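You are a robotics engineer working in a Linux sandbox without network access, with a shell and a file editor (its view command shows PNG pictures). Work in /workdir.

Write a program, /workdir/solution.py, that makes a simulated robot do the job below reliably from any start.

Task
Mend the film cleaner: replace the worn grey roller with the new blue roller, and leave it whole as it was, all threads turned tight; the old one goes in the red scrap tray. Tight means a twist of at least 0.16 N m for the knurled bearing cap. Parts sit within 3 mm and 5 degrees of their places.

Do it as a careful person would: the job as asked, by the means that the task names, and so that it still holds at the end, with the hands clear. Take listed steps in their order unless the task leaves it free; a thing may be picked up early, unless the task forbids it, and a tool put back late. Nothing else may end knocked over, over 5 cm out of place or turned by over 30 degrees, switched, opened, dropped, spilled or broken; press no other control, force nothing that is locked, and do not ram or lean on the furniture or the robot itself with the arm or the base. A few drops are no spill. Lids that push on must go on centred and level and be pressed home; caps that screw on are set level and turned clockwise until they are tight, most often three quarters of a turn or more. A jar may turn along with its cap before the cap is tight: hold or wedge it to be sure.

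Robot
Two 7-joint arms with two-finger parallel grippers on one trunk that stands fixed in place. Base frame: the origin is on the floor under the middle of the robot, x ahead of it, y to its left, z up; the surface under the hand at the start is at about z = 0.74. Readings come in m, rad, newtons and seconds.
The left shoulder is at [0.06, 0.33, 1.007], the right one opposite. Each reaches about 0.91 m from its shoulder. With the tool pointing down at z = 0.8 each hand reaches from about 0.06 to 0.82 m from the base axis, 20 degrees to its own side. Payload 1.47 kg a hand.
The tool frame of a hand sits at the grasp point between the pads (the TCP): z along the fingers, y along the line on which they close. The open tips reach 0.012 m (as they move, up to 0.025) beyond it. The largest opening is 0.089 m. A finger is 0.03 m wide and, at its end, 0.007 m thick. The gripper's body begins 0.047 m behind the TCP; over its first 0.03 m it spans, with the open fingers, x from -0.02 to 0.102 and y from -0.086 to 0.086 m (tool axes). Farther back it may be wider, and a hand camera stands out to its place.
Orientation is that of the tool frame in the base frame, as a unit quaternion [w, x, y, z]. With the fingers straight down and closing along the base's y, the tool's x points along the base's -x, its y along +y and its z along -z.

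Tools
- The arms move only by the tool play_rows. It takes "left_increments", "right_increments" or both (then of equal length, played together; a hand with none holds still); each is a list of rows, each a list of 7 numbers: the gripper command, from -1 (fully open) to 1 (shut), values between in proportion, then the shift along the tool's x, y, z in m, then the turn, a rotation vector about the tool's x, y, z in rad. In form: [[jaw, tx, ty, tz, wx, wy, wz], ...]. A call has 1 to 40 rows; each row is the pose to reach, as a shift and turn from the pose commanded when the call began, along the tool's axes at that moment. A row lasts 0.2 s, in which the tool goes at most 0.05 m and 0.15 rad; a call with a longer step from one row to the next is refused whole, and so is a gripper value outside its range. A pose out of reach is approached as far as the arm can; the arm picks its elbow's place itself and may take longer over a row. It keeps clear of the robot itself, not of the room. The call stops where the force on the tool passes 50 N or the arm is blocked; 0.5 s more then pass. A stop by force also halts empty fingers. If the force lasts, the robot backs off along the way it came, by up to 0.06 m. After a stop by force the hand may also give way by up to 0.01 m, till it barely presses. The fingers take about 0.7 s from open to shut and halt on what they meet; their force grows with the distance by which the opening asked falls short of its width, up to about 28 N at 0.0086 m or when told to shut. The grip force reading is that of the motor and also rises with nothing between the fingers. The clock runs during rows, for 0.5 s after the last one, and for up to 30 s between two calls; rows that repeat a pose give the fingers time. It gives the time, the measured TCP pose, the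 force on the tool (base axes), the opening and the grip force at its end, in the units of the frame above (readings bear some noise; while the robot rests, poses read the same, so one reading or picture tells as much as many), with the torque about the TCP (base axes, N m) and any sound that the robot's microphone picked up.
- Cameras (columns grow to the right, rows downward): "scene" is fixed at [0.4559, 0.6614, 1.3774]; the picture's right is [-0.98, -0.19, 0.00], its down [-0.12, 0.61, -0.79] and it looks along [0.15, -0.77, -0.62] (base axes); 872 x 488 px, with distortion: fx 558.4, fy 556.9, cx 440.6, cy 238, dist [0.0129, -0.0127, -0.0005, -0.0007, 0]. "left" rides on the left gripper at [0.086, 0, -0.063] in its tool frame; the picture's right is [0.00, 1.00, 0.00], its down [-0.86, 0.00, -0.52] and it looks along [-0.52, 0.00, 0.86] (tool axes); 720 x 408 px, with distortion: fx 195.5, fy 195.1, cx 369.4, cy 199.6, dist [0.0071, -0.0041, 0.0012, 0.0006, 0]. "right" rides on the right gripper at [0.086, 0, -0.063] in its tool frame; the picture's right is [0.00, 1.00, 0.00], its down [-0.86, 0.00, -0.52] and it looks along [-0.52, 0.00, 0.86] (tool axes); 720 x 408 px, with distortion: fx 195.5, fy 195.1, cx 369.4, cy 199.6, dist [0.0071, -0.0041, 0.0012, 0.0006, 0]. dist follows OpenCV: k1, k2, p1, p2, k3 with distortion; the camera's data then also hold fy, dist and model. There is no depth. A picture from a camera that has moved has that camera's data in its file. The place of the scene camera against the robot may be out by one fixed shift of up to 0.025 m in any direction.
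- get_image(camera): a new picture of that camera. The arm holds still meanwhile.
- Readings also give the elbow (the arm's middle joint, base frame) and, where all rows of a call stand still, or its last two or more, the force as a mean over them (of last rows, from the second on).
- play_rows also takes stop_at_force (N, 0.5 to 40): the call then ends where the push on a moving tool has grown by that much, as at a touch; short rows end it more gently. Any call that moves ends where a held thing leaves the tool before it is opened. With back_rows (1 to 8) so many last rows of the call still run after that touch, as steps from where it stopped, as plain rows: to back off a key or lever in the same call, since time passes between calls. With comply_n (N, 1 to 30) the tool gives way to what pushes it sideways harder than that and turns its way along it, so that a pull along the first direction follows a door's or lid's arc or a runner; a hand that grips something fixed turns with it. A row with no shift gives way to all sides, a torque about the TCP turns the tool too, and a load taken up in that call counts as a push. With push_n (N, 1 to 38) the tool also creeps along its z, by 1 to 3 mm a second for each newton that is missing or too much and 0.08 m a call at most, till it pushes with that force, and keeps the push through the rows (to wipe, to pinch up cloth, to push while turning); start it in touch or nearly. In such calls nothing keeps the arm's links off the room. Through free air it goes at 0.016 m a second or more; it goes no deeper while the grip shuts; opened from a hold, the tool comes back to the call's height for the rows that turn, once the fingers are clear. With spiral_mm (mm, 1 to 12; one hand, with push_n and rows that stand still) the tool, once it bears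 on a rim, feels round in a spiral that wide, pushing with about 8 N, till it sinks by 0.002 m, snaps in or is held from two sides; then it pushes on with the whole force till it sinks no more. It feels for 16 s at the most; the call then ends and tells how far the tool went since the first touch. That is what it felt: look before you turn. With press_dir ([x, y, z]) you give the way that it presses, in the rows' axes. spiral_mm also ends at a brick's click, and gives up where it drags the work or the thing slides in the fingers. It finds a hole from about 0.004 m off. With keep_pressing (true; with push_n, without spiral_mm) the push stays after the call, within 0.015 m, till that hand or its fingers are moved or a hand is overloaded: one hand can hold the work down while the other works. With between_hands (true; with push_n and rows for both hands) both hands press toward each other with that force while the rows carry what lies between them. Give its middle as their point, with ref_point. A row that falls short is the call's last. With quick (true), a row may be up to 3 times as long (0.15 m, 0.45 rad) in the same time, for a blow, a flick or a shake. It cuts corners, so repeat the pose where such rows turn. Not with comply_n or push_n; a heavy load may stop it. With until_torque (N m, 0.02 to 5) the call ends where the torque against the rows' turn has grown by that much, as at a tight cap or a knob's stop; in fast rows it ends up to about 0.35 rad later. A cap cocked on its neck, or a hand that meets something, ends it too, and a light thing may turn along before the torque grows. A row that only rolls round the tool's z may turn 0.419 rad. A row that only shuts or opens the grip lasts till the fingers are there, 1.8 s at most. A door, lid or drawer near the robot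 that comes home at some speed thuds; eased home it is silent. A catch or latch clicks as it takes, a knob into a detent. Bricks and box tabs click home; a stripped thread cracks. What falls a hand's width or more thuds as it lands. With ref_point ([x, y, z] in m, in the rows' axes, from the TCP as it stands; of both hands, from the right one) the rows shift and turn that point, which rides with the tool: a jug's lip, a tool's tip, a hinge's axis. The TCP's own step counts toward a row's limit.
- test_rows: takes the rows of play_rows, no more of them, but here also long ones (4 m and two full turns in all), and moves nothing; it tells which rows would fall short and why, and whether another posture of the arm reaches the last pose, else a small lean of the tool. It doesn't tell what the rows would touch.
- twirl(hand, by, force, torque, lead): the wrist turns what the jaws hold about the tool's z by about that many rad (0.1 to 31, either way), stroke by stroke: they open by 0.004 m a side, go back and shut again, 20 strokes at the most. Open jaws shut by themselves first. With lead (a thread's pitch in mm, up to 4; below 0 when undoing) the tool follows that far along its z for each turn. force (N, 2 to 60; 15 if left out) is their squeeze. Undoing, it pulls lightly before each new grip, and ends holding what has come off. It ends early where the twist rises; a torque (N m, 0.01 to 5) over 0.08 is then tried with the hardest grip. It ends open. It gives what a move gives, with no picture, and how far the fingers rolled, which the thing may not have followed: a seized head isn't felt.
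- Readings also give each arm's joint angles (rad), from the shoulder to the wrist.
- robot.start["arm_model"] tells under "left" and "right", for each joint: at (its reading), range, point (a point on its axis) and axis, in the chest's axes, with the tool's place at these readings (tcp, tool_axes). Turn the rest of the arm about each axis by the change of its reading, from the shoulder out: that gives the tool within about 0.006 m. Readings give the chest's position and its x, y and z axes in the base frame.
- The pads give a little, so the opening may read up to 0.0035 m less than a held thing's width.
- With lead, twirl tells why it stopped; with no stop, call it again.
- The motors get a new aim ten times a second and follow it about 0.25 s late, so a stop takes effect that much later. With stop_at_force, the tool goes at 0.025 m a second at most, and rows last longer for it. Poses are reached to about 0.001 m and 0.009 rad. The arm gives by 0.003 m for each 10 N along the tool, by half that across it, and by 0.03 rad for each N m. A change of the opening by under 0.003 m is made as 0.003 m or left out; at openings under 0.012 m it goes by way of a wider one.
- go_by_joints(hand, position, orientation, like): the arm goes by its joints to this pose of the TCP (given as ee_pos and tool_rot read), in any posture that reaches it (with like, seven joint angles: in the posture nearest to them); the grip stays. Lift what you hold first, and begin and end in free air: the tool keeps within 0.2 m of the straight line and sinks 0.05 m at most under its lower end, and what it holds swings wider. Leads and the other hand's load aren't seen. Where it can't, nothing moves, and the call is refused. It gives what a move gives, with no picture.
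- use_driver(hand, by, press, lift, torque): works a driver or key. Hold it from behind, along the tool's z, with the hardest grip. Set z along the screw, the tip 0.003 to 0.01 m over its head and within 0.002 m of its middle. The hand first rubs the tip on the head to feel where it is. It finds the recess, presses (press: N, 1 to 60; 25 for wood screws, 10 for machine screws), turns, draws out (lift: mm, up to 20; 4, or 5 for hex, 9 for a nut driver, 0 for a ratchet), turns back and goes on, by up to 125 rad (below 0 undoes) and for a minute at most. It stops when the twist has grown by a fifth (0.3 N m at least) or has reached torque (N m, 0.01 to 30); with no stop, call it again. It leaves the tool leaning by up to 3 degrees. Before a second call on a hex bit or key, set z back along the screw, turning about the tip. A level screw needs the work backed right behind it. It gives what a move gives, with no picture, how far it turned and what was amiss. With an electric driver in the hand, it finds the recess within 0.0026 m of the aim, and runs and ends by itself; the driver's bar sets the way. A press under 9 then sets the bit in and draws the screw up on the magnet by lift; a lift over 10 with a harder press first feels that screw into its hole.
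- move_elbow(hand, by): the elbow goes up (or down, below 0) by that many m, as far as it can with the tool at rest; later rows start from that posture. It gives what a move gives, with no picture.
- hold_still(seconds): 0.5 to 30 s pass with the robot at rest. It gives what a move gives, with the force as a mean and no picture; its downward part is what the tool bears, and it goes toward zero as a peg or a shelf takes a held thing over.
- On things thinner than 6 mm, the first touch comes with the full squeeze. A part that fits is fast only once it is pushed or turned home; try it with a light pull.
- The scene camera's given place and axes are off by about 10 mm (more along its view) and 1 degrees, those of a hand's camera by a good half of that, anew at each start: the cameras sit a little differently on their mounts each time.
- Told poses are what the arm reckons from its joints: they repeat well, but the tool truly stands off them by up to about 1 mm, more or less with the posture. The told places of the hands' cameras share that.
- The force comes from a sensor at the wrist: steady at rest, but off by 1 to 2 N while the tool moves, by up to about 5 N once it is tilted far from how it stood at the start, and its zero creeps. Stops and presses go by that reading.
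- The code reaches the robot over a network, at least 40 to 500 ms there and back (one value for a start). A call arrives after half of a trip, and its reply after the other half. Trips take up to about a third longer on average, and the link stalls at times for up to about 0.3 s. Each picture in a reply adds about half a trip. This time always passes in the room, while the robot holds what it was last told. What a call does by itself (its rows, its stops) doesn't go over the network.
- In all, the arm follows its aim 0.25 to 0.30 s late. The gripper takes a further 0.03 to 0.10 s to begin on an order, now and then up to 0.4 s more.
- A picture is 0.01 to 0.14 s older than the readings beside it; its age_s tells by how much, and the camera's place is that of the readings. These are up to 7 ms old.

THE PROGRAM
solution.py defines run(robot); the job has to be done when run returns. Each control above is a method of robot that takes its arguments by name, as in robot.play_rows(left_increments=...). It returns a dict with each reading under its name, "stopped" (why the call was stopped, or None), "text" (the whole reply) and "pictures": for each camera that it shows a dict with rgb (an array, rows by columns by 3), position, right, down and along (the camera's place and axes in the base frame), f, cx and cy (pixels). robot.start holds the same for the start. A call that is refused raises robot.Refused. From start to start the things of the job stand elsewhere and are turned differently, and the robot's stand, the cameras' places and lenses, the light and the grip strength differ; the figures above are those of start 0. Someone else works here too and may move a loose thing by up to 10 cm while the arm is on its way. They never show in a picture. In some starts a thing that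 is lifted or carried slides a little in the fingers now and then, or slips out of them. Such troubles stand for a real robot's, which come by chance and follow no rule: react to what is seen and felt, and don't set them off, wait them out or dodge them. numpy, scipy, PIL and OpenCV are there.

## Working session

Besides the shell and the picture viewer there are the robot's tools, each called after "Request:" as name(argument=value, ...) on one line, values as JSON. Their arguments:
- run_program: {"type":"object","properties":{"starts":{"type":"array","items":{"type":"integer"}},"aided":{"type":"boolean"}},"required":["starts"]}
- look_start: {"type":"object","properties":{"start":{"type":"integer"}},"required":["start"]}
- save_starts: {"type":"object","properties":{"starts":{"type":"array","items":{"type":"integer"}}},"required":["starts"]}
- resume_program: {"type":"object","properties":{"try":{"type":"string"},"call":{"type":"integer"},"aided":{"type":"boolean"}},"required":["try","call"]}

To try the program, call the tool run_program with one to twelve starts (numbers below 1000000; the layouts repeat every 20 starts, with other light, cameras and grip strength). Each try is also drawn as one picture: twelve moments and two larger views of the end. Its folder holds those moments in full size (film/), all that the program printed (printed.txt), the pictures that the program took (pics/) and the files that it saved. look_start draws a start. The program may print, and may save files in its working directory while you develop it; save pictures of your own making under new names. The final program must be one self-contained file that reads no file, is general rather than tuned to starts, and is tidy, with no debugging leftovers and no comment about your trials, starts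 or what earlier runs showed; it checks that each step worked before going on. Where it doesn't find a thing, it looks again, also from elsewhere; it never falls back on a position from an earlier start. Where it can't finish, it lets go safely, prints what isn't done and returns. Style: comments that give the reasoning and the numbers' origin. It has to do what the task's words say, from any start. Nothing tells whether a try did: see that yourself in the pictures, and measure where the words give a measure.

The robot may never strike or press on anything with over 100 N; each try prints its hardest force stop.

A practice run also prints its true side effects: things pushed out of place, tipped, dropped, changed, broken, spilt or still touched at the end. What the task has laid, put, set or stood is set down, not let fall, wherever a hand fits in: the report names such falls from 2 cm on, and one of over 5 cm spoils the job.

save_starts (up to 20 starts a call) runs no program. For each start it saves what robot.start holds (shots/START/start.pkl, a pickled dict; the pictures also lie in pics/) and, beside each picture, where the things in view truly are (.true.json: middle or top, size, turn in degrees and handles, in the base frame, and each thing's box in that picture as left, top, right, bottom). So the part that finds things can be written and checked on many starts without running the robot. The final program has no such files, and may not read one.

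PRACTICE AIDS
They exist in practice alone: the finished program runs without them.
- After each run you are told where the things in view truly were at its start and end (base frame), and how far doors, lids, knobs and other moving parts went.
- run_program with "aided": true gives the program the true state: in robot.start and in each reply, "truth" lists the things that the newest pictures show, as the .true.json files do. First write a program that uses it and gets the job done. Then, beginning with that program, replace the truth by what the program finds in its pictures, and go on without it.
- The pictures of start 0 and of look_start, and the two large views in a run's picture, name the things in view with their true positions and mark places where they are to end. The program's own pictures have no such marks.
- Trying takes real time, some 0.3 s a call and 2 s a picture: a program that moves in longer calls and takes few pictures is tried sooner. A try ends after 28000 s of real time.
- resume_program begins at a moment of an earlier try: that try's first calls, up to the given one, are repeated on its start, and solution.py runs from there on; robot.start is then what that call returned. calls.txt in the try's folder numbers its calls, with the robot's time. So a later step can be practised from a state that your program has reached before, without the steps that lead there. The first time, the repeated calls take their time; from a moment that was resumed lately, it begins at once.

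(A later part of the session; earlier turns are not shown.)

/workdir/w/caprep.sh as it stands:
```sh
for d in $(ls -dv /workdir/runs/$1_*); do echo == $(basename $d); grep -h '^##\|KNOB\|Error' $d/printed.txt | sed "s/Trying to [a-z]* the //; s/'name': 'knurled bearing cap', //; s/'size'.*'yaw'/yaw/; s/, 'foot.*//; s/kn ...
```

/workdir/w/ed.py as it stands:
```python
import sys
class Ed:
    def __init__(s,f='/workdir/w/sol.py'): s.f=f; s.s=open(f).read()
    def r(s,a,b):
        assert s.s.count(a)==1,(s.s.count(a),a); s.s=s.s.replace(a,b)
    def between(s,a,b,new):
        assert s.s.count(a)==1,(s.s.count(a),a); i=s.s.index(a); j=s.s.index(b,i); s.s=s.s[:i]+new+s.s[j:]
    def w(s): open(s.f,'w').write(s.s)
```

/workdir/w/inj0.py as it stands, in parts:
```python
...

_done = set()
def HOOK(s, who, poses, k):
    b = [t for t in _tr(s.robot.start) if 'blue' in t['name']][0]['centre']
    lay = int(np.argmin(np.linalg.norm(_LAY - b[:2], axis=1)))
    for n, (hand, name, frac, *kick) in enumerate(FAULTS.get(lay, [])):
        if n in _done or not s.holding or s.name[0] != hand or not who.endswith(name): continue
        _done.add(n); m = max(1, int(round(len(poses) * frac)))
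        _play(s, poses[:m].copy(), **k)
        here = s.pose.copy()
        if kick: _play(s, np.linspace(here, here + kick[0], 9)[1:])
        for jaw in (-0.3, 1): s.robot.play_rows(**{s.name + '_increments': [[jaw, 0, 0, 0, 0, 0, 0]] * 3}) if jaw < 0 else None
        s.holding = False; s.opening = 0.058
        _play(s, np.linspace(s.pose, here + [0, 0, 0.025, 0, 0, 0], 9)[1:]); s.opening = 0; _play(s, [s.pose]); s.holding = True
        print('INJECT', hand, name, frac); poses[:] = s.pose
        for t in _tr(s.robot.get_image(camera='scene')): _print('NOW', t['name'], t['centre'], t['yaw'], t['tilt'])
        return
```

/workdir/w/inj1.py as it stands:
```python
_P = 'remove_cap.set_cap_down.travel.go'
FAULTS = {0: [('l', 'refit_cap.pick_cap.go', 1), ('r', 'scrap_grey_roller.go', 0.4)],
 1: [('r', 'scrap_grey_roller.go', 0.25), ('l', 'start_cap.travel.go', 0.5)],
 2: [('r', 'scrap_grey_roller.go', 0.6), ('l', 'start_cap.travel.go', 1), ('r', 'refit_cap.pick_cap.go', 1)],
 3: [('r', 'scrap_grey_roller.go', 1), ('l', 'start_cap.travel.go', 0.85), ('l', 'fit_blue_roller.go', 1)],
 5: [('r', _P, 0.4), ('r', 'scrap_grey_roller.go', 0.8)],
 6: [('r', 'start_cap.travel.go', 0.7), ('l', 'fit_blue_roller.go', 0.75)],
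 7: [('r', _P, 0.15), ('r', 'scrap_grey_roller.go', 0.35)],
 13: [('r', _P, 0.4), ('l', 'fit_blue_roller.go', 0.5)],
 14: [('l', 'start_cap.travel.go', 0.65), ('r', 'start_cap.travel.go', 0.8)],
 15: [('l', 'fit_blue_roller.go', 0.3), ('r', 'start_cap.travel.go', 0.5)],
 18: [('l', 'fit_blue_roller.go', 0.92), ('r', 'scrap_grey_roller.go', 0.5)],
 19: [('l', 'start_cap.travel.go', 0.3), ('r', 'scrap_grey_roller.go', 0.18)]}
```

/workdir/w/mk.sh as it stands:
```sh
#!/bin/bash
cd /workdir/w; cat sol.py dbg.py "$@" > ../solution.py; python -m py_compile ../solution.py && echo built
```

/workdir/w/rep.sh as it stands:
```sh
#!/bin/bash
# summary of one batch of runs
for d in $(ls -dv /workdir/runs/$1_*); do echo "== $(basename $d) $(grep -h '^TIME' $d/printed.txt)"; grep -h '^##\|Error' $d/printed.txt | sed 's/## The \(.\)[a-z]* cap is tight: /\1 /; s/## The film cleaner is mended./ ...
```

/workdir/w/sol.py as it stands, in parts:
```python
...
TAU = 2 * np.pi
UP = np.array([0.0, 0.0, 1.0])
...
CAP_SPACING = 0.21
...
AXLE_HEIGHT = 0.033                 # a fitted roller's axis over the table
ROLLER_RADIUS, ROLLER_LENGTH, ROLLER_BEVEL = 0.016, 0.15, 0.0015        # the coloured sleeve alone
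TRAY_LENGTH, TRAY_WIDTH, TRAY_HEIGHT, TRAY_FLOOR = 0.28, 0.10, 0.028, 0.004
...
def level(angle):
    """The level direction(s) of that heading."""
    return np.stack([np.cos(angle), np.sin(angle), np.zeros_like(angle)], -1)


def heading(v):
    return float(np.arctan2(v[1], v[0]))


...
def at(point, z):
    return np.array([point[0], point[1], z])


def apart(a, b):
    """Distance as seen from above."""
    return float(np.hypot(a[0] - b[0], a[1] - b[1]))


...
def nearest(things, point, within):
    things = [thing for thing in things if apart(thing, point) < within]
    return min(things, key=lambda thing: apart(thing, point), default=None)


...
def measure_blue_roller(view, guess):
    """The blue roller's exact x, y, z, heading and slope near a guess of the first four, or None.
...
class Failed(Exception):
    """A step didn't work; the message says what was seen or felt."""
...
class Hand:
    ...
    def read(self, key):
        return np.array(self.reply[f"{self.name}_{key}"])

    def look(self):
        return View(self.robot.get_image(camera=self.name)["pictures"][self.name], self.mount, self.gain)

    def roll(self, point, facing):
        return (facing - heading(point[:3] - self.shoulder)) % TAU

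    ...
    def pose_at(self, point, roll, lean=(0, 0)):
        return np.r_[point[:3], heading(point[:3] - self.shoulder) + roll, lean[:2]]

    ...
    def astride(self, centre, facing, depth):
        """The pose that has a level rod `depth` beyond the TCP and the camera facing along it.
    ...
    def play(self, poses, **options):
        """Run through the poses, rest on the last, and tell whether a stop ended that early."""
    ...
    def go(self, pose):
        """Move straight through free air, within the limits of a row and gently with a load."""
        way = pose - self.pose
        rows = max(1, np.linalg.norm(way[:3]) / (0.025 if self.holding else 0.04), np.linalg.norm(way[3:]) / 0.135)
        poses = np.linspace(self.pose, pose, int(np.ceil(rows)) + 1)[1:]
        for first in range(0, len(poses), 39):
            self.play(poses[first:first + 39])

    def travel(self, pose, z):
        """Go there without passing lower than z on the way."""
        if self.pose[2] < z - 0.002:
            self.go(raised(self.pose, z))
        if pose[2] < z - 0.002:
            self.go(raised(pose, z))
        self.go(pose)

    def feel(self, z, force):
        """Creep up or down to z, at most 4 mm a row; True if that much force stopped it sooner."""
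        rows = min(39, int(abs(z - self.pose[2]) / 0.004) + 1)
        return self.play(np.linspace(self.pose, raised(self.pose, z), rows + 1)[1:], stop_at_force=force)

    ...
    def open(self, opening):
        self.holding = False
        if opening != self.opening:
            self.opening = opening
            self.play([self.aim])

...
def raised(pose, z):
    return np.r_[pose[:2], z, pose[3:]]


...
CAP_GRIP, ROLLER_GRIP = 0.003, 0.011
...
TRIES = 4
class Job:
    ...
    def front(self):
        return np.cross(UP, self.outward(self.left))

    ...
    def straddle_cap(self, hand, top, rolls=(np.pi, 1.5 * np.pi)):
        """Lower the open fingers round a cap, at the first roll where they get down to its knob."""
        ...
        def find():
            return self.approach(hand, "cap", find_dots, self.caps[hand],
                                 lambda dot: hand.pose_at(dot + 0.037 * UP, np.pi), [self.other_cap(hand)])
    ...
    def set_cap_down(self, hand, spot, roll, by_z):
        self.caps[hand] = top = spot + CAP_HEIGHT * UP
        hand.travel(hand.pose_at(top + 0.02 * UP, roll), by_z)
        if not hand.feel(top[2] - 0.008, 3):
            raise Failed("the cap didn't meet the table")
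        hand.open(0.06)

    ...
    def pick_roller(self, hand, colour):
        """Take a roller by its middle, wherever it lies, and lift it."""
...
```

Request:
resume_program(try="009_start30", call=149, aided=true)

```text
start 30: the program ran to its end; ended at 476 s after 59 calls; force stops 0; side effects: fc roller is still touched; picture: runs/015_start30/film.png
truly, at the start (base frame, m): new blue roller middle [0.506, 0.213, 0.764], turned 18.0 degrees; knurled bearing cap middle [0.58, 0.09, 0.794], turned -90.0 degrees; knurled bearing cap middle [0.58, -0.12, 0.794], turned -90.0 degrees; worn grey roller middle [0.58, -0.015, 0.773], turned -90.0 degrees; red scrap tray top [0.61, -0.27, 0.744], turned 180.0 degrees; roller rest middle [0.506, 0.215, 0.753], turned 18.0 degrees; red scrap tray middle [0.61, -0.27, 0.754], turned 180.0 degrees; leaflet middle [0.777, 0.031, 0.873], turned -92.0 degrees
truly, at the end (base frame, m): new blue roller middle [0.58, -0.014, 0.818], turned 90.0 degrees; knurled bearing cap middle [0.45, 0.047, 0.755], turned -58.0 degrees; knurled bearing cap middle [0.45, -0.08, 0.755], turned -36.0 degrees; worn grey roller middle [0.61, -0.274, 0.76], turned 0.0 degrees; red scrap tray top [0.611, -0.27, 0.744], turned 180.0 degrees; leaflet middle [0.777, 0.031, 0.873], turned -92.0 degrees; roller rest middle [0.506, 0.215, 0.753], turned 18.0 degrees; red scrap tray middle [0.611, -0.27, 0.754], turned 180.0 degrees
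```

```bash
cd /workdir; cat runs/015*/printed.txt | grep -v '^ *$' | sed 's/row [0-9]* (left hand): the force.*//' | cut -c1-360
```

```text
== 2 0 0 feel [0.582, -0.014, 0.79] [0.77, 0.81] z 0.8013 F [-0.4  0.5 -2.6] T [-0.02  0.05  0.07]  
   push [0.582, -0.016, 0.79] [0.77, 0.81] z 0.8012 F [-3.1  0.9  2.4] T [-0.33  0.04 -0.29] 
   spiral [0.58, -0.016, 0.775] [0.754, 0.796] z 0.7861 F [ 0.6  0.4 -1.3] T [ 0.15  0.02 -0.02]  row 3 (left hand): it sank and bears again, or is held from two sides; the commanded pose is now the measured one
       336.5 ['the left tool went since the first touch: [-0.0013, 0.0004, -0.014]']
== -2.5 0 0 feel [0.58, -0.013, 0.78] [0.754, 0.807] z 0.7915 F [ 4.1  0.  -2.9] T [-0.1  -0.04  0.07]  
   push [0.58, -0.013, 0.779] [0.754, 0.804] z 0.79 F [1.8 2.7 3. ] T [-0.58 -0.01  0.2 ] 
   spiral [0.58, -0.014, 0.775] [0.754, 0.797] z 0.7864 F [ 1.3 -1.3 -1.4] T [-0.13 -0.02  0.06]  row 3 (left hand): it sank and bears again, or is held from two sides; the commanded pose is now the measured one
       355.0 ['the left tool went since the first touch: [0.0002, 0.0, -0.0034]']
== 3 1 0 feel [0.583, -0.014, 0.791] [0.769, 0.812] z 0.8017 F [-0.9  0.  -2.4] T [-0.01  0.02 -0.08]  
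   push [0.582, -0.015, 0.79] [0.769, 0.811] z 0.8008 F [-3.6  2.4  2.8] T [-0.49  0.06 -0.37] 
   spiral [0.58, -0.012, 0.778] [0.754, 0.801] z 0.7884 F [ 1.3 -1.2 -2.2] T [-0.21  0.   -0.08]  row 3 (left hand): it sank and bears again, or is held from two sides; the commanded pose is now the measured one
       366.9 ['the left tool went since the first touch: [-0.0019, 0.0017, -0.0117]']
== 0 -3 0 feel [0.58, -0.017, 0.778] [0.758, 0.798] z 0.7892 F [ 0.1  1.2 -2.2] T [ 0.06 -0.01  0.12]  
   push [0.58, -0.017, 0.777] [0.758, 0.796] z 0.7879 F [-3.3  5.4  3. ] T [-0.29  0.08  0.07] 
   spiral [0.58, -0.016, 0.773] [0.755, 0.791] z 0.7838 F [ 1.7 -1.  -0.7] T [ 0.16 -0.03  0.13]  row 3 (left hand): it sank and bears again, or is held from two sides; the commanded pose is now the measured one
       382.7 ['the left tool went since the first touch: [-0.0007, 0.0006, -0.004]']
== 0 4.5 0 feel [0.58, -0.01, 0.78] [0.758, 0.801] z 0.7905 F [ 0.4 -0.2 -2.5] T [0.02 0.04 0.  ]  
   push [0.58, -0.011, 0.779] [0.757, 0.801] z 0.7902 F [-1.4  0.3  4.3] T [ 0.56 -0.03  0.01] 
   spiral [0.58, -0.011, 0.778] [0.755, 0.801] z 0.7887 F [ 1.1 -0.7 -0.7] T [ 0.01 -0.03  0.07]  row 3 (left hand): it sank and bears again, or is held from two sides; the commanded pose is now the measured one
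       401.4 ['the left tool went since the first touch: [-0.0003, 0.0002, -0.0014]']
   spiral [0.58, -0.014, 0.773] [0.755, 0.791] z 0.7835 F [ 2.7 -0.8 -2. ] T [-0.84 -0.23 -0.49]  row 3 (left hand): it sank and bears again, or is held from two sides; the commanded pose is now the measured one
       417.0 ['the left tool went since the first touch: [-0.0003, -0.0024, -0.0051]']
== 1 -4.5 0 feel [0.581, -0.02, 0.787] [0.762, 0.813] z 0.7977 F [-0.4  0.  -1.1] T [-0.09 -0.01 -0.01]  
   push [0.581, -0.021, 0.786] [0.762, 0.811] z 0.797 F [-2.7  2.8  3.2] T [-0.47  0.04 -0.22] 
   spiral [0.58, -0.02, 0.785] [0.763, 0.807] z 0.7952 F [-0.1  0.2 -0.7] T [-0.05  0.02 -0.12]  row 3 (left hand): it sank and bears again, or is held from two sides; the commanded pose is now the measured one
       433.7 ['the left tool went since the first touch: [-0.001, 0.0007, -0.0018]']
   spiral [0.58, -0.02, 0.778] [0.756, 0.8] z 0.7885 F [ 2.4 -0.9 -3.1] T [-0.35 -0.13 -0.24]  row 3 (left hand): it sank and bears again, or is held from two sides; the commanded pose is now the measured one
       441.9 ['the left tool went since the first touch: [0.0001, -0.0004, -0.006]']
== 2 3 0 feel [0.582, -0.012, 0.792] [0.774, 0.811] z 0.8028 F [ 0.1 -0.5 -2.7] T [0.04 0.03 0.  ]  
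   push [0.581, -0.012, 0.791] [0.773, 0.809] z 0.8009 F [-1.8 -0.6  3.1] T [0.66 0.01 0.21] 
   spiral [0.58, -0.014, 0.782] [0.756, 0.808] z 0.7923 F [-0.1 -0.4 -2.1] T [ 0.06 -0.01  0.01]  row 3 (left hand): it sank and bears again, or is held from two sides; the commanded pose is now the measured one
       454.4 ['the left tool went since the first touch: [-0.0019, -0.001, -0.0086]']
   spiral [0.58, -0.014, 0.773] [0.756, 0.79] z 0.7835 F [ 1.  -1.9 -1.6] T [ 0.04 -0.01 -0.08]  row 3 (left hand): it sank and bears again, or is held from two sides; the commanded pose is now the measured one
       460.7 ['the left tool went since the first touch: [0.0003, -0.0008, -0.0074]']
== 0 0 0.03 feel [0.581, -0.016, 0.791] [0.773, 0.808] z 0.801 F [-1.   0.3 -1.3] T [-0.09  0.01 -0.1 ]  
   push [0.581, -0.016, 0.789] [0.77, 0.808] z 0.7996 F [-1.6  1.1  2.9] T [-0.39  0.02 -0.32] 
   spiral [0.58, -0.013, 0.776] [0.756, 0.796] z 0.7865 F [ 1.3 -1.6 -1.1] T [-0.02  0.   -0.08]  row 3 (left hand): it sank and bears again, or is held from two sides; the commanded pose is now the measured one
       474.8 ['the left tool went since the first touch: [-0.0013, 0.0018, -0.0132]']
```

```bash
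cd /workdir/w; cp sol.py old/sol_v2.py; python - <<'E'
from ed import Ed
e=Ed()
# one way of lowering the fingers round any part
e.between('''    def straddle_cap(self, hand, top, rolls''','''    def look_down_on_cap''','''    def straddle_cap(self, hand, top, rolls=(np.pi, 1.5 * np.pi)):
        hand.straddle([hand.pose_at(top + CAP_GRIP * UP, roll) for roll in rolls], self.clear_z)

''')
e.r('''    def grip(self, *widths):''','''    def straddle(self, poses, z, deeper=0.0):
        """Lower the fingers round a part, at the first of these poses where they get down far
        enough to grip it. From one pose to the next they go by way of height z."""
        self.open(0.054)
        for pose in poses:
            self.go(raised(pose, self.pose[2]))
            if not self.feel(pose[2] - deeper, 6):
                return
            if self.pose[2] < pose[2] + 0.004:      # on something low; shutting, the tips reach 3 mm farther
                return self.go(raised(self.pose, self.pose[2] + 0.004))
            self.go(raised(self.pose, z))
        raise Failed("the fingers land on something beside the part")

    def grip(self, *widths):''')
e.r('''        """Take a roller by its middle, wherever it lies, and lift it."""
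        def grip_pose(roller):''','''        """Take a roller, wherever it lies, and lift it. Returns how far its middle lies from
        the fingers towards the camera, which is 0 unless something was in their way there."""
        def grip_pose(roller, shift=0.0):''')
e.r('''            return hand.astride(at(roller, max(roller[2], self.table + ROLLER_RADIUS)), facing, ROLLER_GRIP)
''','''            middle = at(roller, max(roller[2], self.table + ROLLER_RADIUS))
            return hand.astride(middle + shift * level(facing), facing, ROLLER_GRIP)
''')
e.between('''        pose = grip_pose(roller)
''','''        hand.grip(2 * ROLLER_RADIUS)''','''        hand.straddle([grip_pose(roller, shift) for shift in (0, 0.025, -0.025)], self.clear_z, doubt)
''')
e.r('''            raise Failed(f"the {name} is caught on something")
''','''            raise Failed(f"the {name} is caught on something")
        return (roller[:3] - hand.pose[:3]) @ level(hand.pose[3])

    def carry_roller(self, hand, pose):
        """Go there along a lane 0.045 m in front of the studs: a roller that slipped out over
        a stud would bounce off it, and might roll out of reach."""
        for corner in (hand.pose, pose):
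            to_lane = 0.045 - (corner[:3] - self.seat()[:3]) @ self.front()
            if to_lane > 0:
                hand.go(corner + np.r_[to_lane * self.front(), np.zeros(3)])
        hand.go(pose)
''')
e.between('''        self.pick_roller(hand, "grey")
''','''        hand.open(0.046)
        hand.go(raised(hand.pose, self.clear_z))''','''        off_middle = self.pick_roller(hand, "grey")
        z = hand.pose[2] - ROLLER_GRIP
        # Held across the tray, the roller leaves both of its ends in view, which shows if it was moved.
        for _ in range(TRIES):
            across = self.tray[3] + TAU / 4
            across += np.pi * round((hand.pose[3] - across) / np.pi)
            self.carry_roller(hand, hand.astride(at(self.tray, z), across, ROLLER_GRIP))
            self.rollers["grey"] = raised(self.tray, self.table + TRAY_FLOOR + ROLLER_RADIUS)
            seen = nearest(find(hand.look(), self.tray[:3], 0.15), self.tray, 0.15)
            if seen is None:
                raise Failed("the tray is no longer under the hand")
            moved, self.tray = apart(seen, self.tray) > 0.01, seen
            if not moved:
                break
        along = min(self.tray[3], self.tray[3] + np.pi, key=lambda way: abs(hand.roll(self.tray, way) - np.pi))
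        self.rollers["grey"] = place = raised(self.tray, self.table + TRAY_FLOOR + ROLLER_RADIUS)
        over = at(place, rim + ROLLER_RADIUS + 0.008) - off_middle * level(along)
        hand.travel(hand.astride(over, along, ROLLER_GRIP), hand.pose[2])
        if not hand.feel(place[2], 5):
            raise Failed("the grey roller didn't meet the tray's floor")
''')
e.between('''        self.pick_roller(hand, "blue")
''','''        hand.open(0.052)
        hand.go(raised(hand.pose, over))''','''        off_middle = self.pick_roller(hand, "blue")
        outward = self.outward(hand)
        seat = at(self.seen_studs[hand] - outward * CAP_SPACING / 2, self.table + AXLE_HEIGHT)
        side = np.cross(outward, UP)
        above = at(seat, hand.pose[2] - ROLLER_GRIP) + off_middle * outward
        self.carry_roller(hand, hand.astride(above, heading(-outward), ROLLER_GRIP))
        self.rollers["blue"] = self.seat()
        over, nudge = hand.pose[2], np.zeros(3)
        for _ in range(8):
            roller = measure_blue_roller(hand.look(), np.r_[at(seat, above[2]), heading(outward)])
            if roller is None:
                raise Failed("the blue roller isn't seen in the fingers")
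            if abs(roller[4]) > 0.04:       # it has tipped in the fingers
                hand.go(hand.pose - np.r_[np.zeros(4), roller[4] * side[:2]])
                continue
            home = hand.pose + np.r_[seat + nudge - roller[:3], np.zeros(3)]
            hand.go(raised(home, home[2] + 0.028))      # the collars are then just over the studs
            hand.feel(home[2] - 0.006, 7)
            # The touch may be only the axle rubbing in a slot, which a light push overcomes, or
            # its landing on a slot's edge, from where the hand feels its way in.
            for how in ({"keep_pressing": True}, {"spiral_mm": 4}, {"keep_pressing": True}):
                if hand.pose[2] > home[2] + 0.003:
                    hand.play([hand.aim] * 9, push_n=6, **how)
            if hand.pose[2] < home[2] + 0.004:
                break
            # A collar has landed, 6 to 8 mm too high: on the end that the roller lies too far towards.
            nudge -= 0.0015 * np.sign(hand.read("torque") @ side) * outward
            hand.go(raised(hand.pose, over))
        else:
            raise Failed("the blue roller doesn't sink into the slots")
''')
e.w()
E
grep -h "measure_blue_roller" ../runs/00[89]*/printed.txt | cut -c1-140 | head -60
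```

```text
(no output)
```

```bash
cd /workdir/w; for d in ../runs/00[89]_* ../runs/01[0-3]_*; do grep -h "measure_" $d/printed.txt | grep -v "measure_cap" | tail -1 | cut -c1-140; done
```

```text
    measure_blue_roller  [0.5669 0.0991 0.7603 1.068  0.0342] err [-0.1  1.1  1.3]
    measure_blue_roller  [ 0.5788 -0.0152  0.7733  1.5711 -0.0086] err [-1.2 -0.2  0.3]
    measure_blue_roller  [0.6165 0.2389 0.7621 0.2231 0.0737] err [ 0.5 -1.1  0.1]
    measure_blue_roller  [ 0.579  -0.015   0.772   1.5723 -0.0222] err [-1. -1. -1.]
    measure_blue_roller  [ 0.581  -0.0142  0.7722  1.5709 -0.0033] err [ 1.   0.8 -0.8]
    measure_blue_roller  [ 0.6804  0.0338  0.7723  1.5644 -0.009 ] err [ 0.4 -2.2 -0.7]
    measure_blue_roller  [ 0.5806  0.0351  0.7732  1.5692 -0.0066] err [0.6 0.1 0.2]
    measure_blue_roller  [ 0.631   0.1341  0.7728  1.5733 -0.0136] err [ 1.  -0.9 -0.2]
    measure_blue_roller  [ 0.6289  0.0349  0.7718  1.5729 -0.0265] err [-1.1 -0.1 -1.2]
```

```bash
cd /workdir/w; python - <<'E'
s=open('inj0.py').read()
s=s.replace("_done = set()","_done = set(); _cnt = {}")
s=s.replace("        _done.add(n); m =","        _cnt[n] = _cnt.get(n, 0) + 1\n        if _cnt[n] < frac: continue\n        frac -= _cnt[n] - 1\n        _done.add(n); m =")
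open('inj0.py','w').write(s)
open('inj1.py','w').write('''_P = 'remove_cap.set_cap_down.travel.go'; _G = 'scrap_grey_roller.carry_roller.go'; _B = 'fit_blue_roller.carry_roller.go'
FAULTS = {0: [('r', _G, 1.4), ('l', _B, 0.6)],
 1: [('r', _G, 1.25), ('l', _B, 1.5)],
 2: [('r', _G, 1.6), ('l', _B, 1.8)],
 3: [('r', _G, 1), ('l', _B, 1.3)],
 5: [('r', _G, 1.8), ('l', _B, 0.7)],
 6: [('r', _G, 0.5), ('l', _B, 0.55)],
 7: [('r', _G, 2), ('l', _B, 2.5)],
 13: [('r', _G, 1.5), ('l', _B, 1.4)],
 14: [('r', _G, 1.1), ('l', _B, 0.45)],
 15: [('r', _G, 1.7), ('l', _B, 1.6)],
 18: [('r', _G, 1.35), ('l', _B, 1)],
 19: [('r', _G, 2.6), ('l', _B, 0.3)]}
''')
E
./mk.sh inj0.py inj1.py
```

```text
built
```

Request:
run_program(starts=[40,41,42,43,45,46,47,33,34,35,38,39], aided=true)

```text
start 40: the program ran to its end; ended at 672 s after 324 calls; force stops 0; side effects: none; picture: runs/016_start40/film.png
truly, at the start (base frame, m): new blue roller middle [0.609, 0.217, 0.764], turned -33.0 degrees; knurled bearing cap middle [0.58, 0.09, 0.794], turned -90.0 degrees; knurled bearing cap middle [0.58, -0.12, 0.794], turned -90.0 degrees; worn grey roller middle [0.58, -0.015, 0.773], turned -90.0 degrees; red scrap tray top [0.61, -0.27, 0.744], turned 180.0 degrees; red scrap tray middle [0.61, -0.27, 0.754], turned 180.0 degrees; roller rest middle [0.609, 0.218, 0.753], turned -33.0 degrees
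truly, at the end (base frame, m): new blue roller middle [0.58, -0.015, 0.773], turned 90.0 degrees; knurled bearing cap middle [0.58, 0.09, 0.794], turned 12.0 degrees; knurled bearing cap middle [0.58, -0.12, 0.794], turned 12.0 degrees; worn grey roller middle [0.612, -0.274, 0.76], turned 0.0 degrees; red scrap tray top [0.61, -0.271, 0.744], turned -180.0 degrees; red scrap tray middle [0.61, -0.271, 0.754], turned -180.0 degrees; roller rest middle [0.611, 0.22, 0.753], turned -33.0 degrees

start 41: the program ran to its end; ended at 586 s after 304 calls; force stops 0; side effects: none; picture: runs/016_start41/film.png
truly, at the start (base frame, m): new blue roller middle [0.618, 0.289, 0.764], turned 24.0 degrees; knurled bearing cap middle [0.58, 0.14, 0.794], turned -90.0 degrees; knurled bearing cap middle [0.58, -0.07, 0.794], turned -90.0 degrees; worn grey roller middle [0.58, 0.035, 0.773], turned -90.0 degrees; red scrap tray top [0.61, -0.22, 0.744], turned 180.0 degrees; red scrap tray middle [0.61, -0.22, 0.754], turned 180.0 degrees
truly, at the end (base frame, m): new blue roller middle [0.58, 0.035, 0.773], turned 90.0 degrees; knurled bearing cap middle [0.58, 0.14, 0.794], turned 5.0 degrees; knurled bearing cap middle [0.58, -0.07, 0.794], turned 9.0 degrees; worn grey roller middle [0.609, -0.223, 0.76], turned 0.0 degrees; red scrap tray top [0.61, -0.22, 0.744], turned 180.0 degrees; roller rest middle [0.618, 0.3, 0.753], turned 20.0 degrees; red scrap tray middle [0.61, -0.22, 0.754], turned 180.0 degrees

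start 42: the program ran to its end; ended at 829 s after 387 calls; force stops 0; side effects: none; picture: runs/016_start42/film.png
truly, at the start (base frame, m): new blue roller middle [0.675, 0.31, 0.764], turned 9.0 degrees; knurled bearing cap middle [0.68, 0.19, 0.794], turned -90.0 degrees; knurled bearing cap middle [0.68, -0.02, 0.794], turned -90.0 degrees; worn grey roller middle [0.68, 0.085, 0.773], turned -90.0 degrees; red scrap tray top [0.71, -0.17, 0.744], turned 180.0 degrees; roller rest middle [0.674, 0.311, 0.753], turned 9.0 degrees; red scrap tray middle [0.71, -0.17, 0.754], turned 180.0 degrees
truly, at the end (base frame, m): new blue roller middle [0.68, 0.084, 0.773], turned 90.0 degrees; knurled bearing cap middle [0.68, 0.19, 0.794], turned 10.0 degrees; knurled bearing cap middle [0.68, -0.02, 0.794], turned 33.0 degrees; worn grey roller middle [0.714, -0.173, 0.76], turned 0.0 degrees; red scrap tray top [0.71, -0.17, 0.744], turned -180.0 degrees; roller rest middle [0.674, 0.311, 0.753], turned 9.0 degrees; red scrap tray middle [0.71, -0.17, 0.754], turned -180.0 degrees

start 43: the program ran to its end; ended at 619 s after 322 calls; force stops 0; side effects: none; picture: runs/016_start43/film.png
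truly, at the start (base frame, m): new blue roller middle [0.612, 0.27, 0.764], turned -24.0 degrees; knurled bearing cap middle [0.68, 0.14, 0.794], turned -90.0 degrees; knurled bearing cap middle [0.68, -0.07, 0.794], turned -90.0 degrees; worn grey roller middle [0.68, 0.035, 0.773], turned -90.0 degrees; red scrap tray top [0.71, -0.22, 0.744], turned 180.0 degrees; roller rest middle [0.613, 0.271, 0.753], turned -24.0 degrees; red scrap tray middle [0.71, -0.22, 0.754], turned 180.0 degrees
truly, at the end (base frame, m): new blue roller middle [0.68, 0.035, 0.773], turned 90.0 degrees; knurled bearing cap middle [0.68, 0.14, 0.794], turned 12.0 degrees; knurled bearing cap middle [0.68, -0.07, 0.794], turned 10.0 degrees; worn grey roller middle [0.717, -0.223, 0.76], turned 0.0 degrees; red scrap tray top [0.71, -0.22, 0.744], turned 180.0 degrees; roller rest middle [0.612, 0.27, 0.753], turned -24.0 degrees; red scrap tray middle [0.71, -0.22, 0.754], turned 180.0 degrees

start 45: the program ran to its end; ended at 770 s after 320 calls; force stops 0; side effects: none; picture: runs/016_start45/film.png
truly, at the start (base frame, m): new blue roller middle [0.49, 0.27, 0.764], turned -1.0 degrees; knurled bearing cap middle [0.58, 0.14, 0.794], turned -90.0 degrees; knurled bearing cap middle [0.58, -0.07, 0.794], turned -90.0 degrees; worn grey roller middle [0.58, 0.035, 0.773], turned -90.0 degrees; red scrap tray top [0.61, -0.22, 0.744], turned 180.0 degrees; roller rest middle [0.49, 0.271, 0.753], turned -1.0 degrees; red scrap tray middle [0.61, -0.22, 0.754], turned 180.0 degrees
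truly, at the end (base frame, m): new blue roller middle [0.58, 0.034, 0.773], turned 90.0 degrees; knurled bearing cap middle [0.58, 0.14, 0.794], turned 28.0 degrees; knurled bearing cap middle [0.58, -0.07, 0.794], turned 8.0 degrees; worn grey roller middle [0.609, -0.222, 0.76], turned 0.0 degrees; red scrap tray top [0.61, -0.22, 0.744], turned -180.0 degrees; roller rest middle [0.49, 0.272, 0.753], turned -1.0 degrees; red scrap tray middle [0.61, -0.22, 0.754], turned -180.0 degrees

start 46: the program ran to its end; ended at 631 s after 326 calls; force stops 0; side effects: none; picture: runs/016_start46/film.png
truly, at the start (base frame, m): new blue roller middle [0.541, 0.387, 0.764], turned -8.0 degrees; knurled bearing cap middle [0.63, 0.24, 0.794], turned -90.0 degrees; knurled bearing cap middle [0.63, 0.03, 0.794], turned -90.0 degrees; worn grey roller middle [0.63, 0.135, 0.773], turned -90.0 degrees; red scrap tray top [0.66, -0.12, 0.744], turned 180.0 degrees; red scrap tray middle [0.66, -0.12, 0.754], turned 180.0 degrees; roller rest middle [0.541, 0.389, 0.753], turned -8.0 degrees
truly, at the end (base frame, m): new blue roller middle [0.63, 0.135, 0.773], turned 90.0 degrees; knurled bearing cap middle [0.63, 0.24, 0.794], turned 2.0 degrees; knurled bearing cap middle [0.63, 0.03, 0.794], turned -3.0 degrees; worn grey roller middle [0.663, -0.126, 0.76], turned 0.0 degrees; red scrap tray top [0.661, -0.12, 0.744], turned 180.0 degrees; roller rest middle [0.541, 0.388, 0.753], turned -8.0 degrees; red scrap tray middle [0.661, -0.12, 0.754], turned 180.0 degrees; leaflet middle [0.881, 0.214, 0.873], turned -106.0 degrees

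start 47: the program ran to its end; ended at 635 s after 310 calls; force stops 0; side effects: none; picture: runs/016_start47/film.png
truly, at the start (base frame, m): new blue roller middle [0.636, 0.309, 0.764], turned -12.0 degrees; knurled bearing cap middle [0.63, 0.14, 0.794], turned -90.0 degrees; knurled bearing cap middle [0.63, -0.07, 0.794], turned -90.0 degrees; worn grey roller middle [0.63, 0.035, 0.773], turned -90.0 degrees; red scrap tray top [0.66, -0.22, 0.744], turned 180.0 degrees; red scrap tray middle [0.66, -0.22, 0.754], turned 180.0 degrees; roller rest middle [0.636, 0.31, 0.753], turned -12.0 degrees
truly, at the end (base frame, m): new blue roller middle [0.63, 0.035, 0.773], turned 90.0 degrees; knurled bearing cap middle [0.63, 0.14, 0.794], turned 11.0 degrees; knurled bearing cap middle [0.63, -0.07, 0.794], turned 7.0 degrees; worn grey roller middle [0.659, -0.224, 0.76], turned 0.0 degrees; red scrap tray top [0.661, -0.22, 0.744], turned 180.0 degrees; roller rest middle [0.636, 0.31, 0.753], turned -12.0 degrees; red scrap tray middle [0.661, -0.22, 0.754], turned 180.0 degrees

start 33: the program ran to its end; ended at 660 s after 310 calls; force stops 0; side effects: none; picture: runs/016_start33/film.png
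truly, at the start (base frame, m): new blue roller middle [0.633, 0.189, 0.764], turned 32.0 degrees; knurled bearing cap middle [0.63, 0.04, 0.794], turned -90.0 degrees; knurled bearing cap middle [0.63, -0.17, 0.794], turned -90.0 degrees; worn grey roller middle [0.63, -0.065, 0.773], turned -90.0 degrees; red scrap tray top [0.66, -0.32, 0.744], turned 180.0 degrees; red scrap tray middle [0.66, -0.32, 0.754], turned 180.0 degrees; roller rest middle [0.633, 0.191, 0.753], turned 32.0 degrees
truly, at the end (base frame, m): new blue roller middle [0.63, -0.065, 0.773], turned 90.0 degrees; knurled bearing cap middle [0.63, 0.04, 0.794], turned 13.0 degrees; knurled bearing cap middle [0.63, -0.17, 0.794], turned 17.0 degrees; worn grey roller middle [0.665, -0.324, 0.76], turned 0.0 degrees; red scrap tray top [0.661, -0.321, 0.744], turned -180.0 degrees; red scrap tray middle [0.661, -0.321, 0.754], turned -180.0 degrees; roller rest middle [0.632, 0.193, 0.753], turned 32.0 degrees

start 34: the program ran to its end; ended at 669 s after 350 calls; force stops 0; side effects: none; picture: runs/016_start34/film.png
truly, at the start (base frame, m): new blue roller middle [0.485, 0.228, 0.764], turned -3.0 degrees; knurled bearing cap middle [0.58, 0.09, 0.794], turned -90.0 degrees; knurled bearing cap middle [0.58, -0.12, 0.794], turned -90.0 degrees; worn grey roller middle [0.58, -0.015, 0.773], turned -90.0 degrees; red scrap tray top [0.61, -0.27, 0.744], turned 180.0 degrees; roller rest middle [0.485, 0.229, 0.753], turned -3.0 degrees; red scrap tray middle [0.61, -0.27, 0.754], turned 180.0 degrees
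truly, at the end (base frame, m): new blue roller middle [0.58, -0.014, 0.773], turned 90.0 degrees; knurled bearing cap middle [0.58, 0.09, 0.794], turned -10.0 degrees; knurled bearing cap middle [0.58, -0.12, 0.794], turned 12.0 degrees; worn grey roller middle [0.613, -0.275, 0.76], turned 0.0 degrees; red scrap tray top [0.61, -0.27, 0.744], turned 180.0 degrees; red scrap tray middle [0.61, -0.27, 0.754], turned 180.0 degrees; roller rest middle [0.485, 0.231, 0.753], turned -3.0 degrees

start 35: the program ran to its end; ended at 856 s after 385 calls; force stops 0; side effects: none; picture: runs/016_start35/film.png
truly, at the start (base frame, m): new blue roller middle [0.605, 0.278, 0.764], turned -11.0 degrees; knurled bearing cap middle [0.63, 0.19, 0.794], turned -90.0 degrees; knurled bearing cap middle [0.63, -0.02, 0.794], turned -90.0 degrees; worn grey roller middle [0.63, 0.085, 0.773], turned -90.0 degrees; red scrap tray top [0.66, -0.17, 0.744], turned 180.0 degrees; roller rest middle [0.606, 0.28, 0.753], turned -11.0 degrees; red scrap tray middle [0.66, -0.17, 0.754], turned 180.0 degrees
truly, at the end (base frame, m): new blue roller middle [0.63, 0.085, 0.773], turned 90.0 degrees; knurled bearing cap middle [0.63, 0.19, 0.794], turned 1.0 degrees; knurled bearing cap middle [0.63, -0.02, 0.794], turned -86.0 degrees; worn grey roller middle [0.669, -0.173, 0.76], turned 0.0 degrees; red scrap tray top [0.66, -0.17, 0.744], turned -180.0 degrees; roller rest middle [0.602, 0.283, 0.753], turned -12.0 degrees; red scrap tray middle [0.66, -0.17, 0.754], turned -180.0 degrees

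start 38: the program ran to its end; ended at 729 s after 313 calls; force stops 0; side effects: none; picture: runs/016_start38/film.png
truly, at the start (base frame, m): new blue roller middle [0.485, 0.358, 0.764], turned 30.0 degrees; knurled bearing cap middle [0.58, 0.24, 0.794], turned -90.0 degrees; knurled bearing cap middle [0.58, 0.03, 0.794], turned -90.0 degrees; worn grey roller middle [0.58, 0.135, 0.773], turned -90.0 degrees; red scrap tray top [0.61, -0.12, 0.744], turned 180.0 degrees; roller rest middle [0.484, 0.359, 0.753], turned 30.0 degrees; red scrap tray middle [0.61, -0.12, 0.754], turned 180.0 degrees; leaflet middle [0.808, 0.193, 0.873], turned -83.0 degrees
truly, at the end (base frame, m): new blue roller middle [0.58, 0.135, 0.773], turned 90.0 degrees; knurled bearing cap middle [0.58, 0.24, 0.794], turned 16.0 degrees; knurled bearing cap middle [0.58, 0.03, 0.794], turned 12.0 degrees; worn grey roller middle [0.612, -0.123, 0.76], turned 0.0 degrees; red scrap tray top [0.61, -0.12, 0.744], turned -180.0 degrees; roller rest middle [0.484, 0.359, 0.753], turned 30.0 degrees; leaflet middle [0.808, 0.193, 0.873], turned -83.0 degrees; red scrap tray middle [0.61, -0.12, 0.754], turned -180.0 degrees

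start 39: the program ran to its end; ended at 623 s after 311 calls; force stops 0; side effects: none; picture: runs/016_start39/film.png
truly, at the start (base frame, m): new blue roller middle [0.521, 0.209, 0.764], turned 20.0 degrees; knurled bearing cap middle [0.58, 0.09, 0.794], turned -90.0 degrees; knurled bearing cap middle [0.58, -0.12, 0.794], turned -90.0 degrees; worn grey roller middle [0.58, -0.015, 0.773], turned -90.0 degrees; red scrap tray top [0.61, -0.27, 0.744], turned 180.0 degrees; roller rest middle [0.52, 0.21, 0.753], turned 20.0 degrees; red scrap tray middle [0.61, -0.27, 0.754], turned 180.0 degrees; leaflet middle [0.786, 0.114, 0.873], turned -92.0 degrees
truly, at the end (base frame, m): new blue roller middle [0.58, -0.015, 0.773], turned 90.0 degrees; knurled bearing cap middle [0.58, 0.09, 0.794], turned 14.0 degrees; knurled bearing cap middle [0.58, -0.12, 0.794], turned 11.0 degrees; worn grey roller middle [0.609, -0.273, 0.76], turned 0.0 degrees; red scrap tray top [0.61, -0.27, 0.744], turned -180.0 degrees; red scrap tray middle [0.61, -0.27, 0.754], turned -180.0 degrees; roller rest middle [0.526, 0.202, 0.753], turned 22.0 degrees
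```

```bash
cd /workdir/w; ./rep.sh 016 | sed 's/Trying to [a-z]* the //g; s/scrap_grey_roller.carry_roller.go/G/; s/fit_blue_roller.carry_roller.go/B/; s/: the part slipped out of the fingers/ SLIP/g; s/## //g'
```

```text
== 016_start33 TIME 659.1
INJECT r G 0.5|grey roller in the tray SLIP.|INJECT l B 0.3999999999999999|blue roller SLIP.|l 3.0 0.28|r 3.0 0.28|OK|
== 016_start34 TIME 668.4
INJECT r G 0.10000000000000009|grey roller in the tray SLIP.|INJECT l B 0.45|blue roller SLIP.|l 3.0 0.30|r 3.0 0.28|OK|
== 016_start35 TIME 855.2
INJECT r G 0.7|grey roller in the tray SLIP.|INJECT l B 0.6000000000000001|blue roller SLIP.|blue roller SLIP.|l 3.0 0.28|right cap tight: the cap binds after 0.4 turns.|r 3.0 0.30|OK|
== 016_start38 TIME 728.5
INJECT r G 0.3500000000000001|grey roller in the tray SLIP.|INJECT l B 1|blue roller SLIP.|l 3.0 0.26|r 3.0 0.26|OK|
== 016_start39 TIME 623.1
INJECT r G 0.6000000000000001|grey roller in the tray SLIP.|INJECT l B 0.3|blue roller SLIP.|l 3.0 0.27|r 3.0 0.26|OK|
== 016_start40 TIME 671.9
INJECT r G 0.3999999999999999|grey roller in the tray SLIP.|INJECT l B 0.6|blue roller SLIP.|blue roller SLIP.|l 3.0 0.27|r 3.0 0.29|OK|
== 016_start41 TIME 585.4
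grey roller in the tray SLIP.|INJECT l B 0.5|blue roller SLIP.|l 3.0 0.27|r 3.0 0.28|OK|
== 016_start42 TIME 828.9
INJECT r G 0.6000000000000001|grey roller in the tray SLIP.|INJECT l B 0.8|blue roller SLIP.|l 3.0 0.29|r 3.0 0.27|OK|
== 016_start43 TIME 618.8
INJECT r G 1|grey roller in the tray SLIP.|grey roller in the tray SLIP.|INJECT l B 0.30000000000000004|blue roller SLIP.|l 3.0 0.25|r 3.0 0.27|OK|
== 016_start45 TIME 768.9
INJECT r G 0.8|grey roller in the tray SLIP.|INJECT l B 0.7|blue roller SLIP.|l 3.0 0.26|r 2.9 0.27|OK|
== 016_start46 TIME 631.2
INJECT r G 0.5|grey roller in the tray SLIP.|INJECT l B 0.55|blue roller SLIP.|l 3.0 0.29|r 2.9 0.27|OK|
== 016_start47 TIME 634.5
INJECT r G 1|grey roller in the tray SLIP.|INJECT l B 0.5|blue roller SLIP.|l 3.0 0.27|r 3.0 0.30|OK|
```

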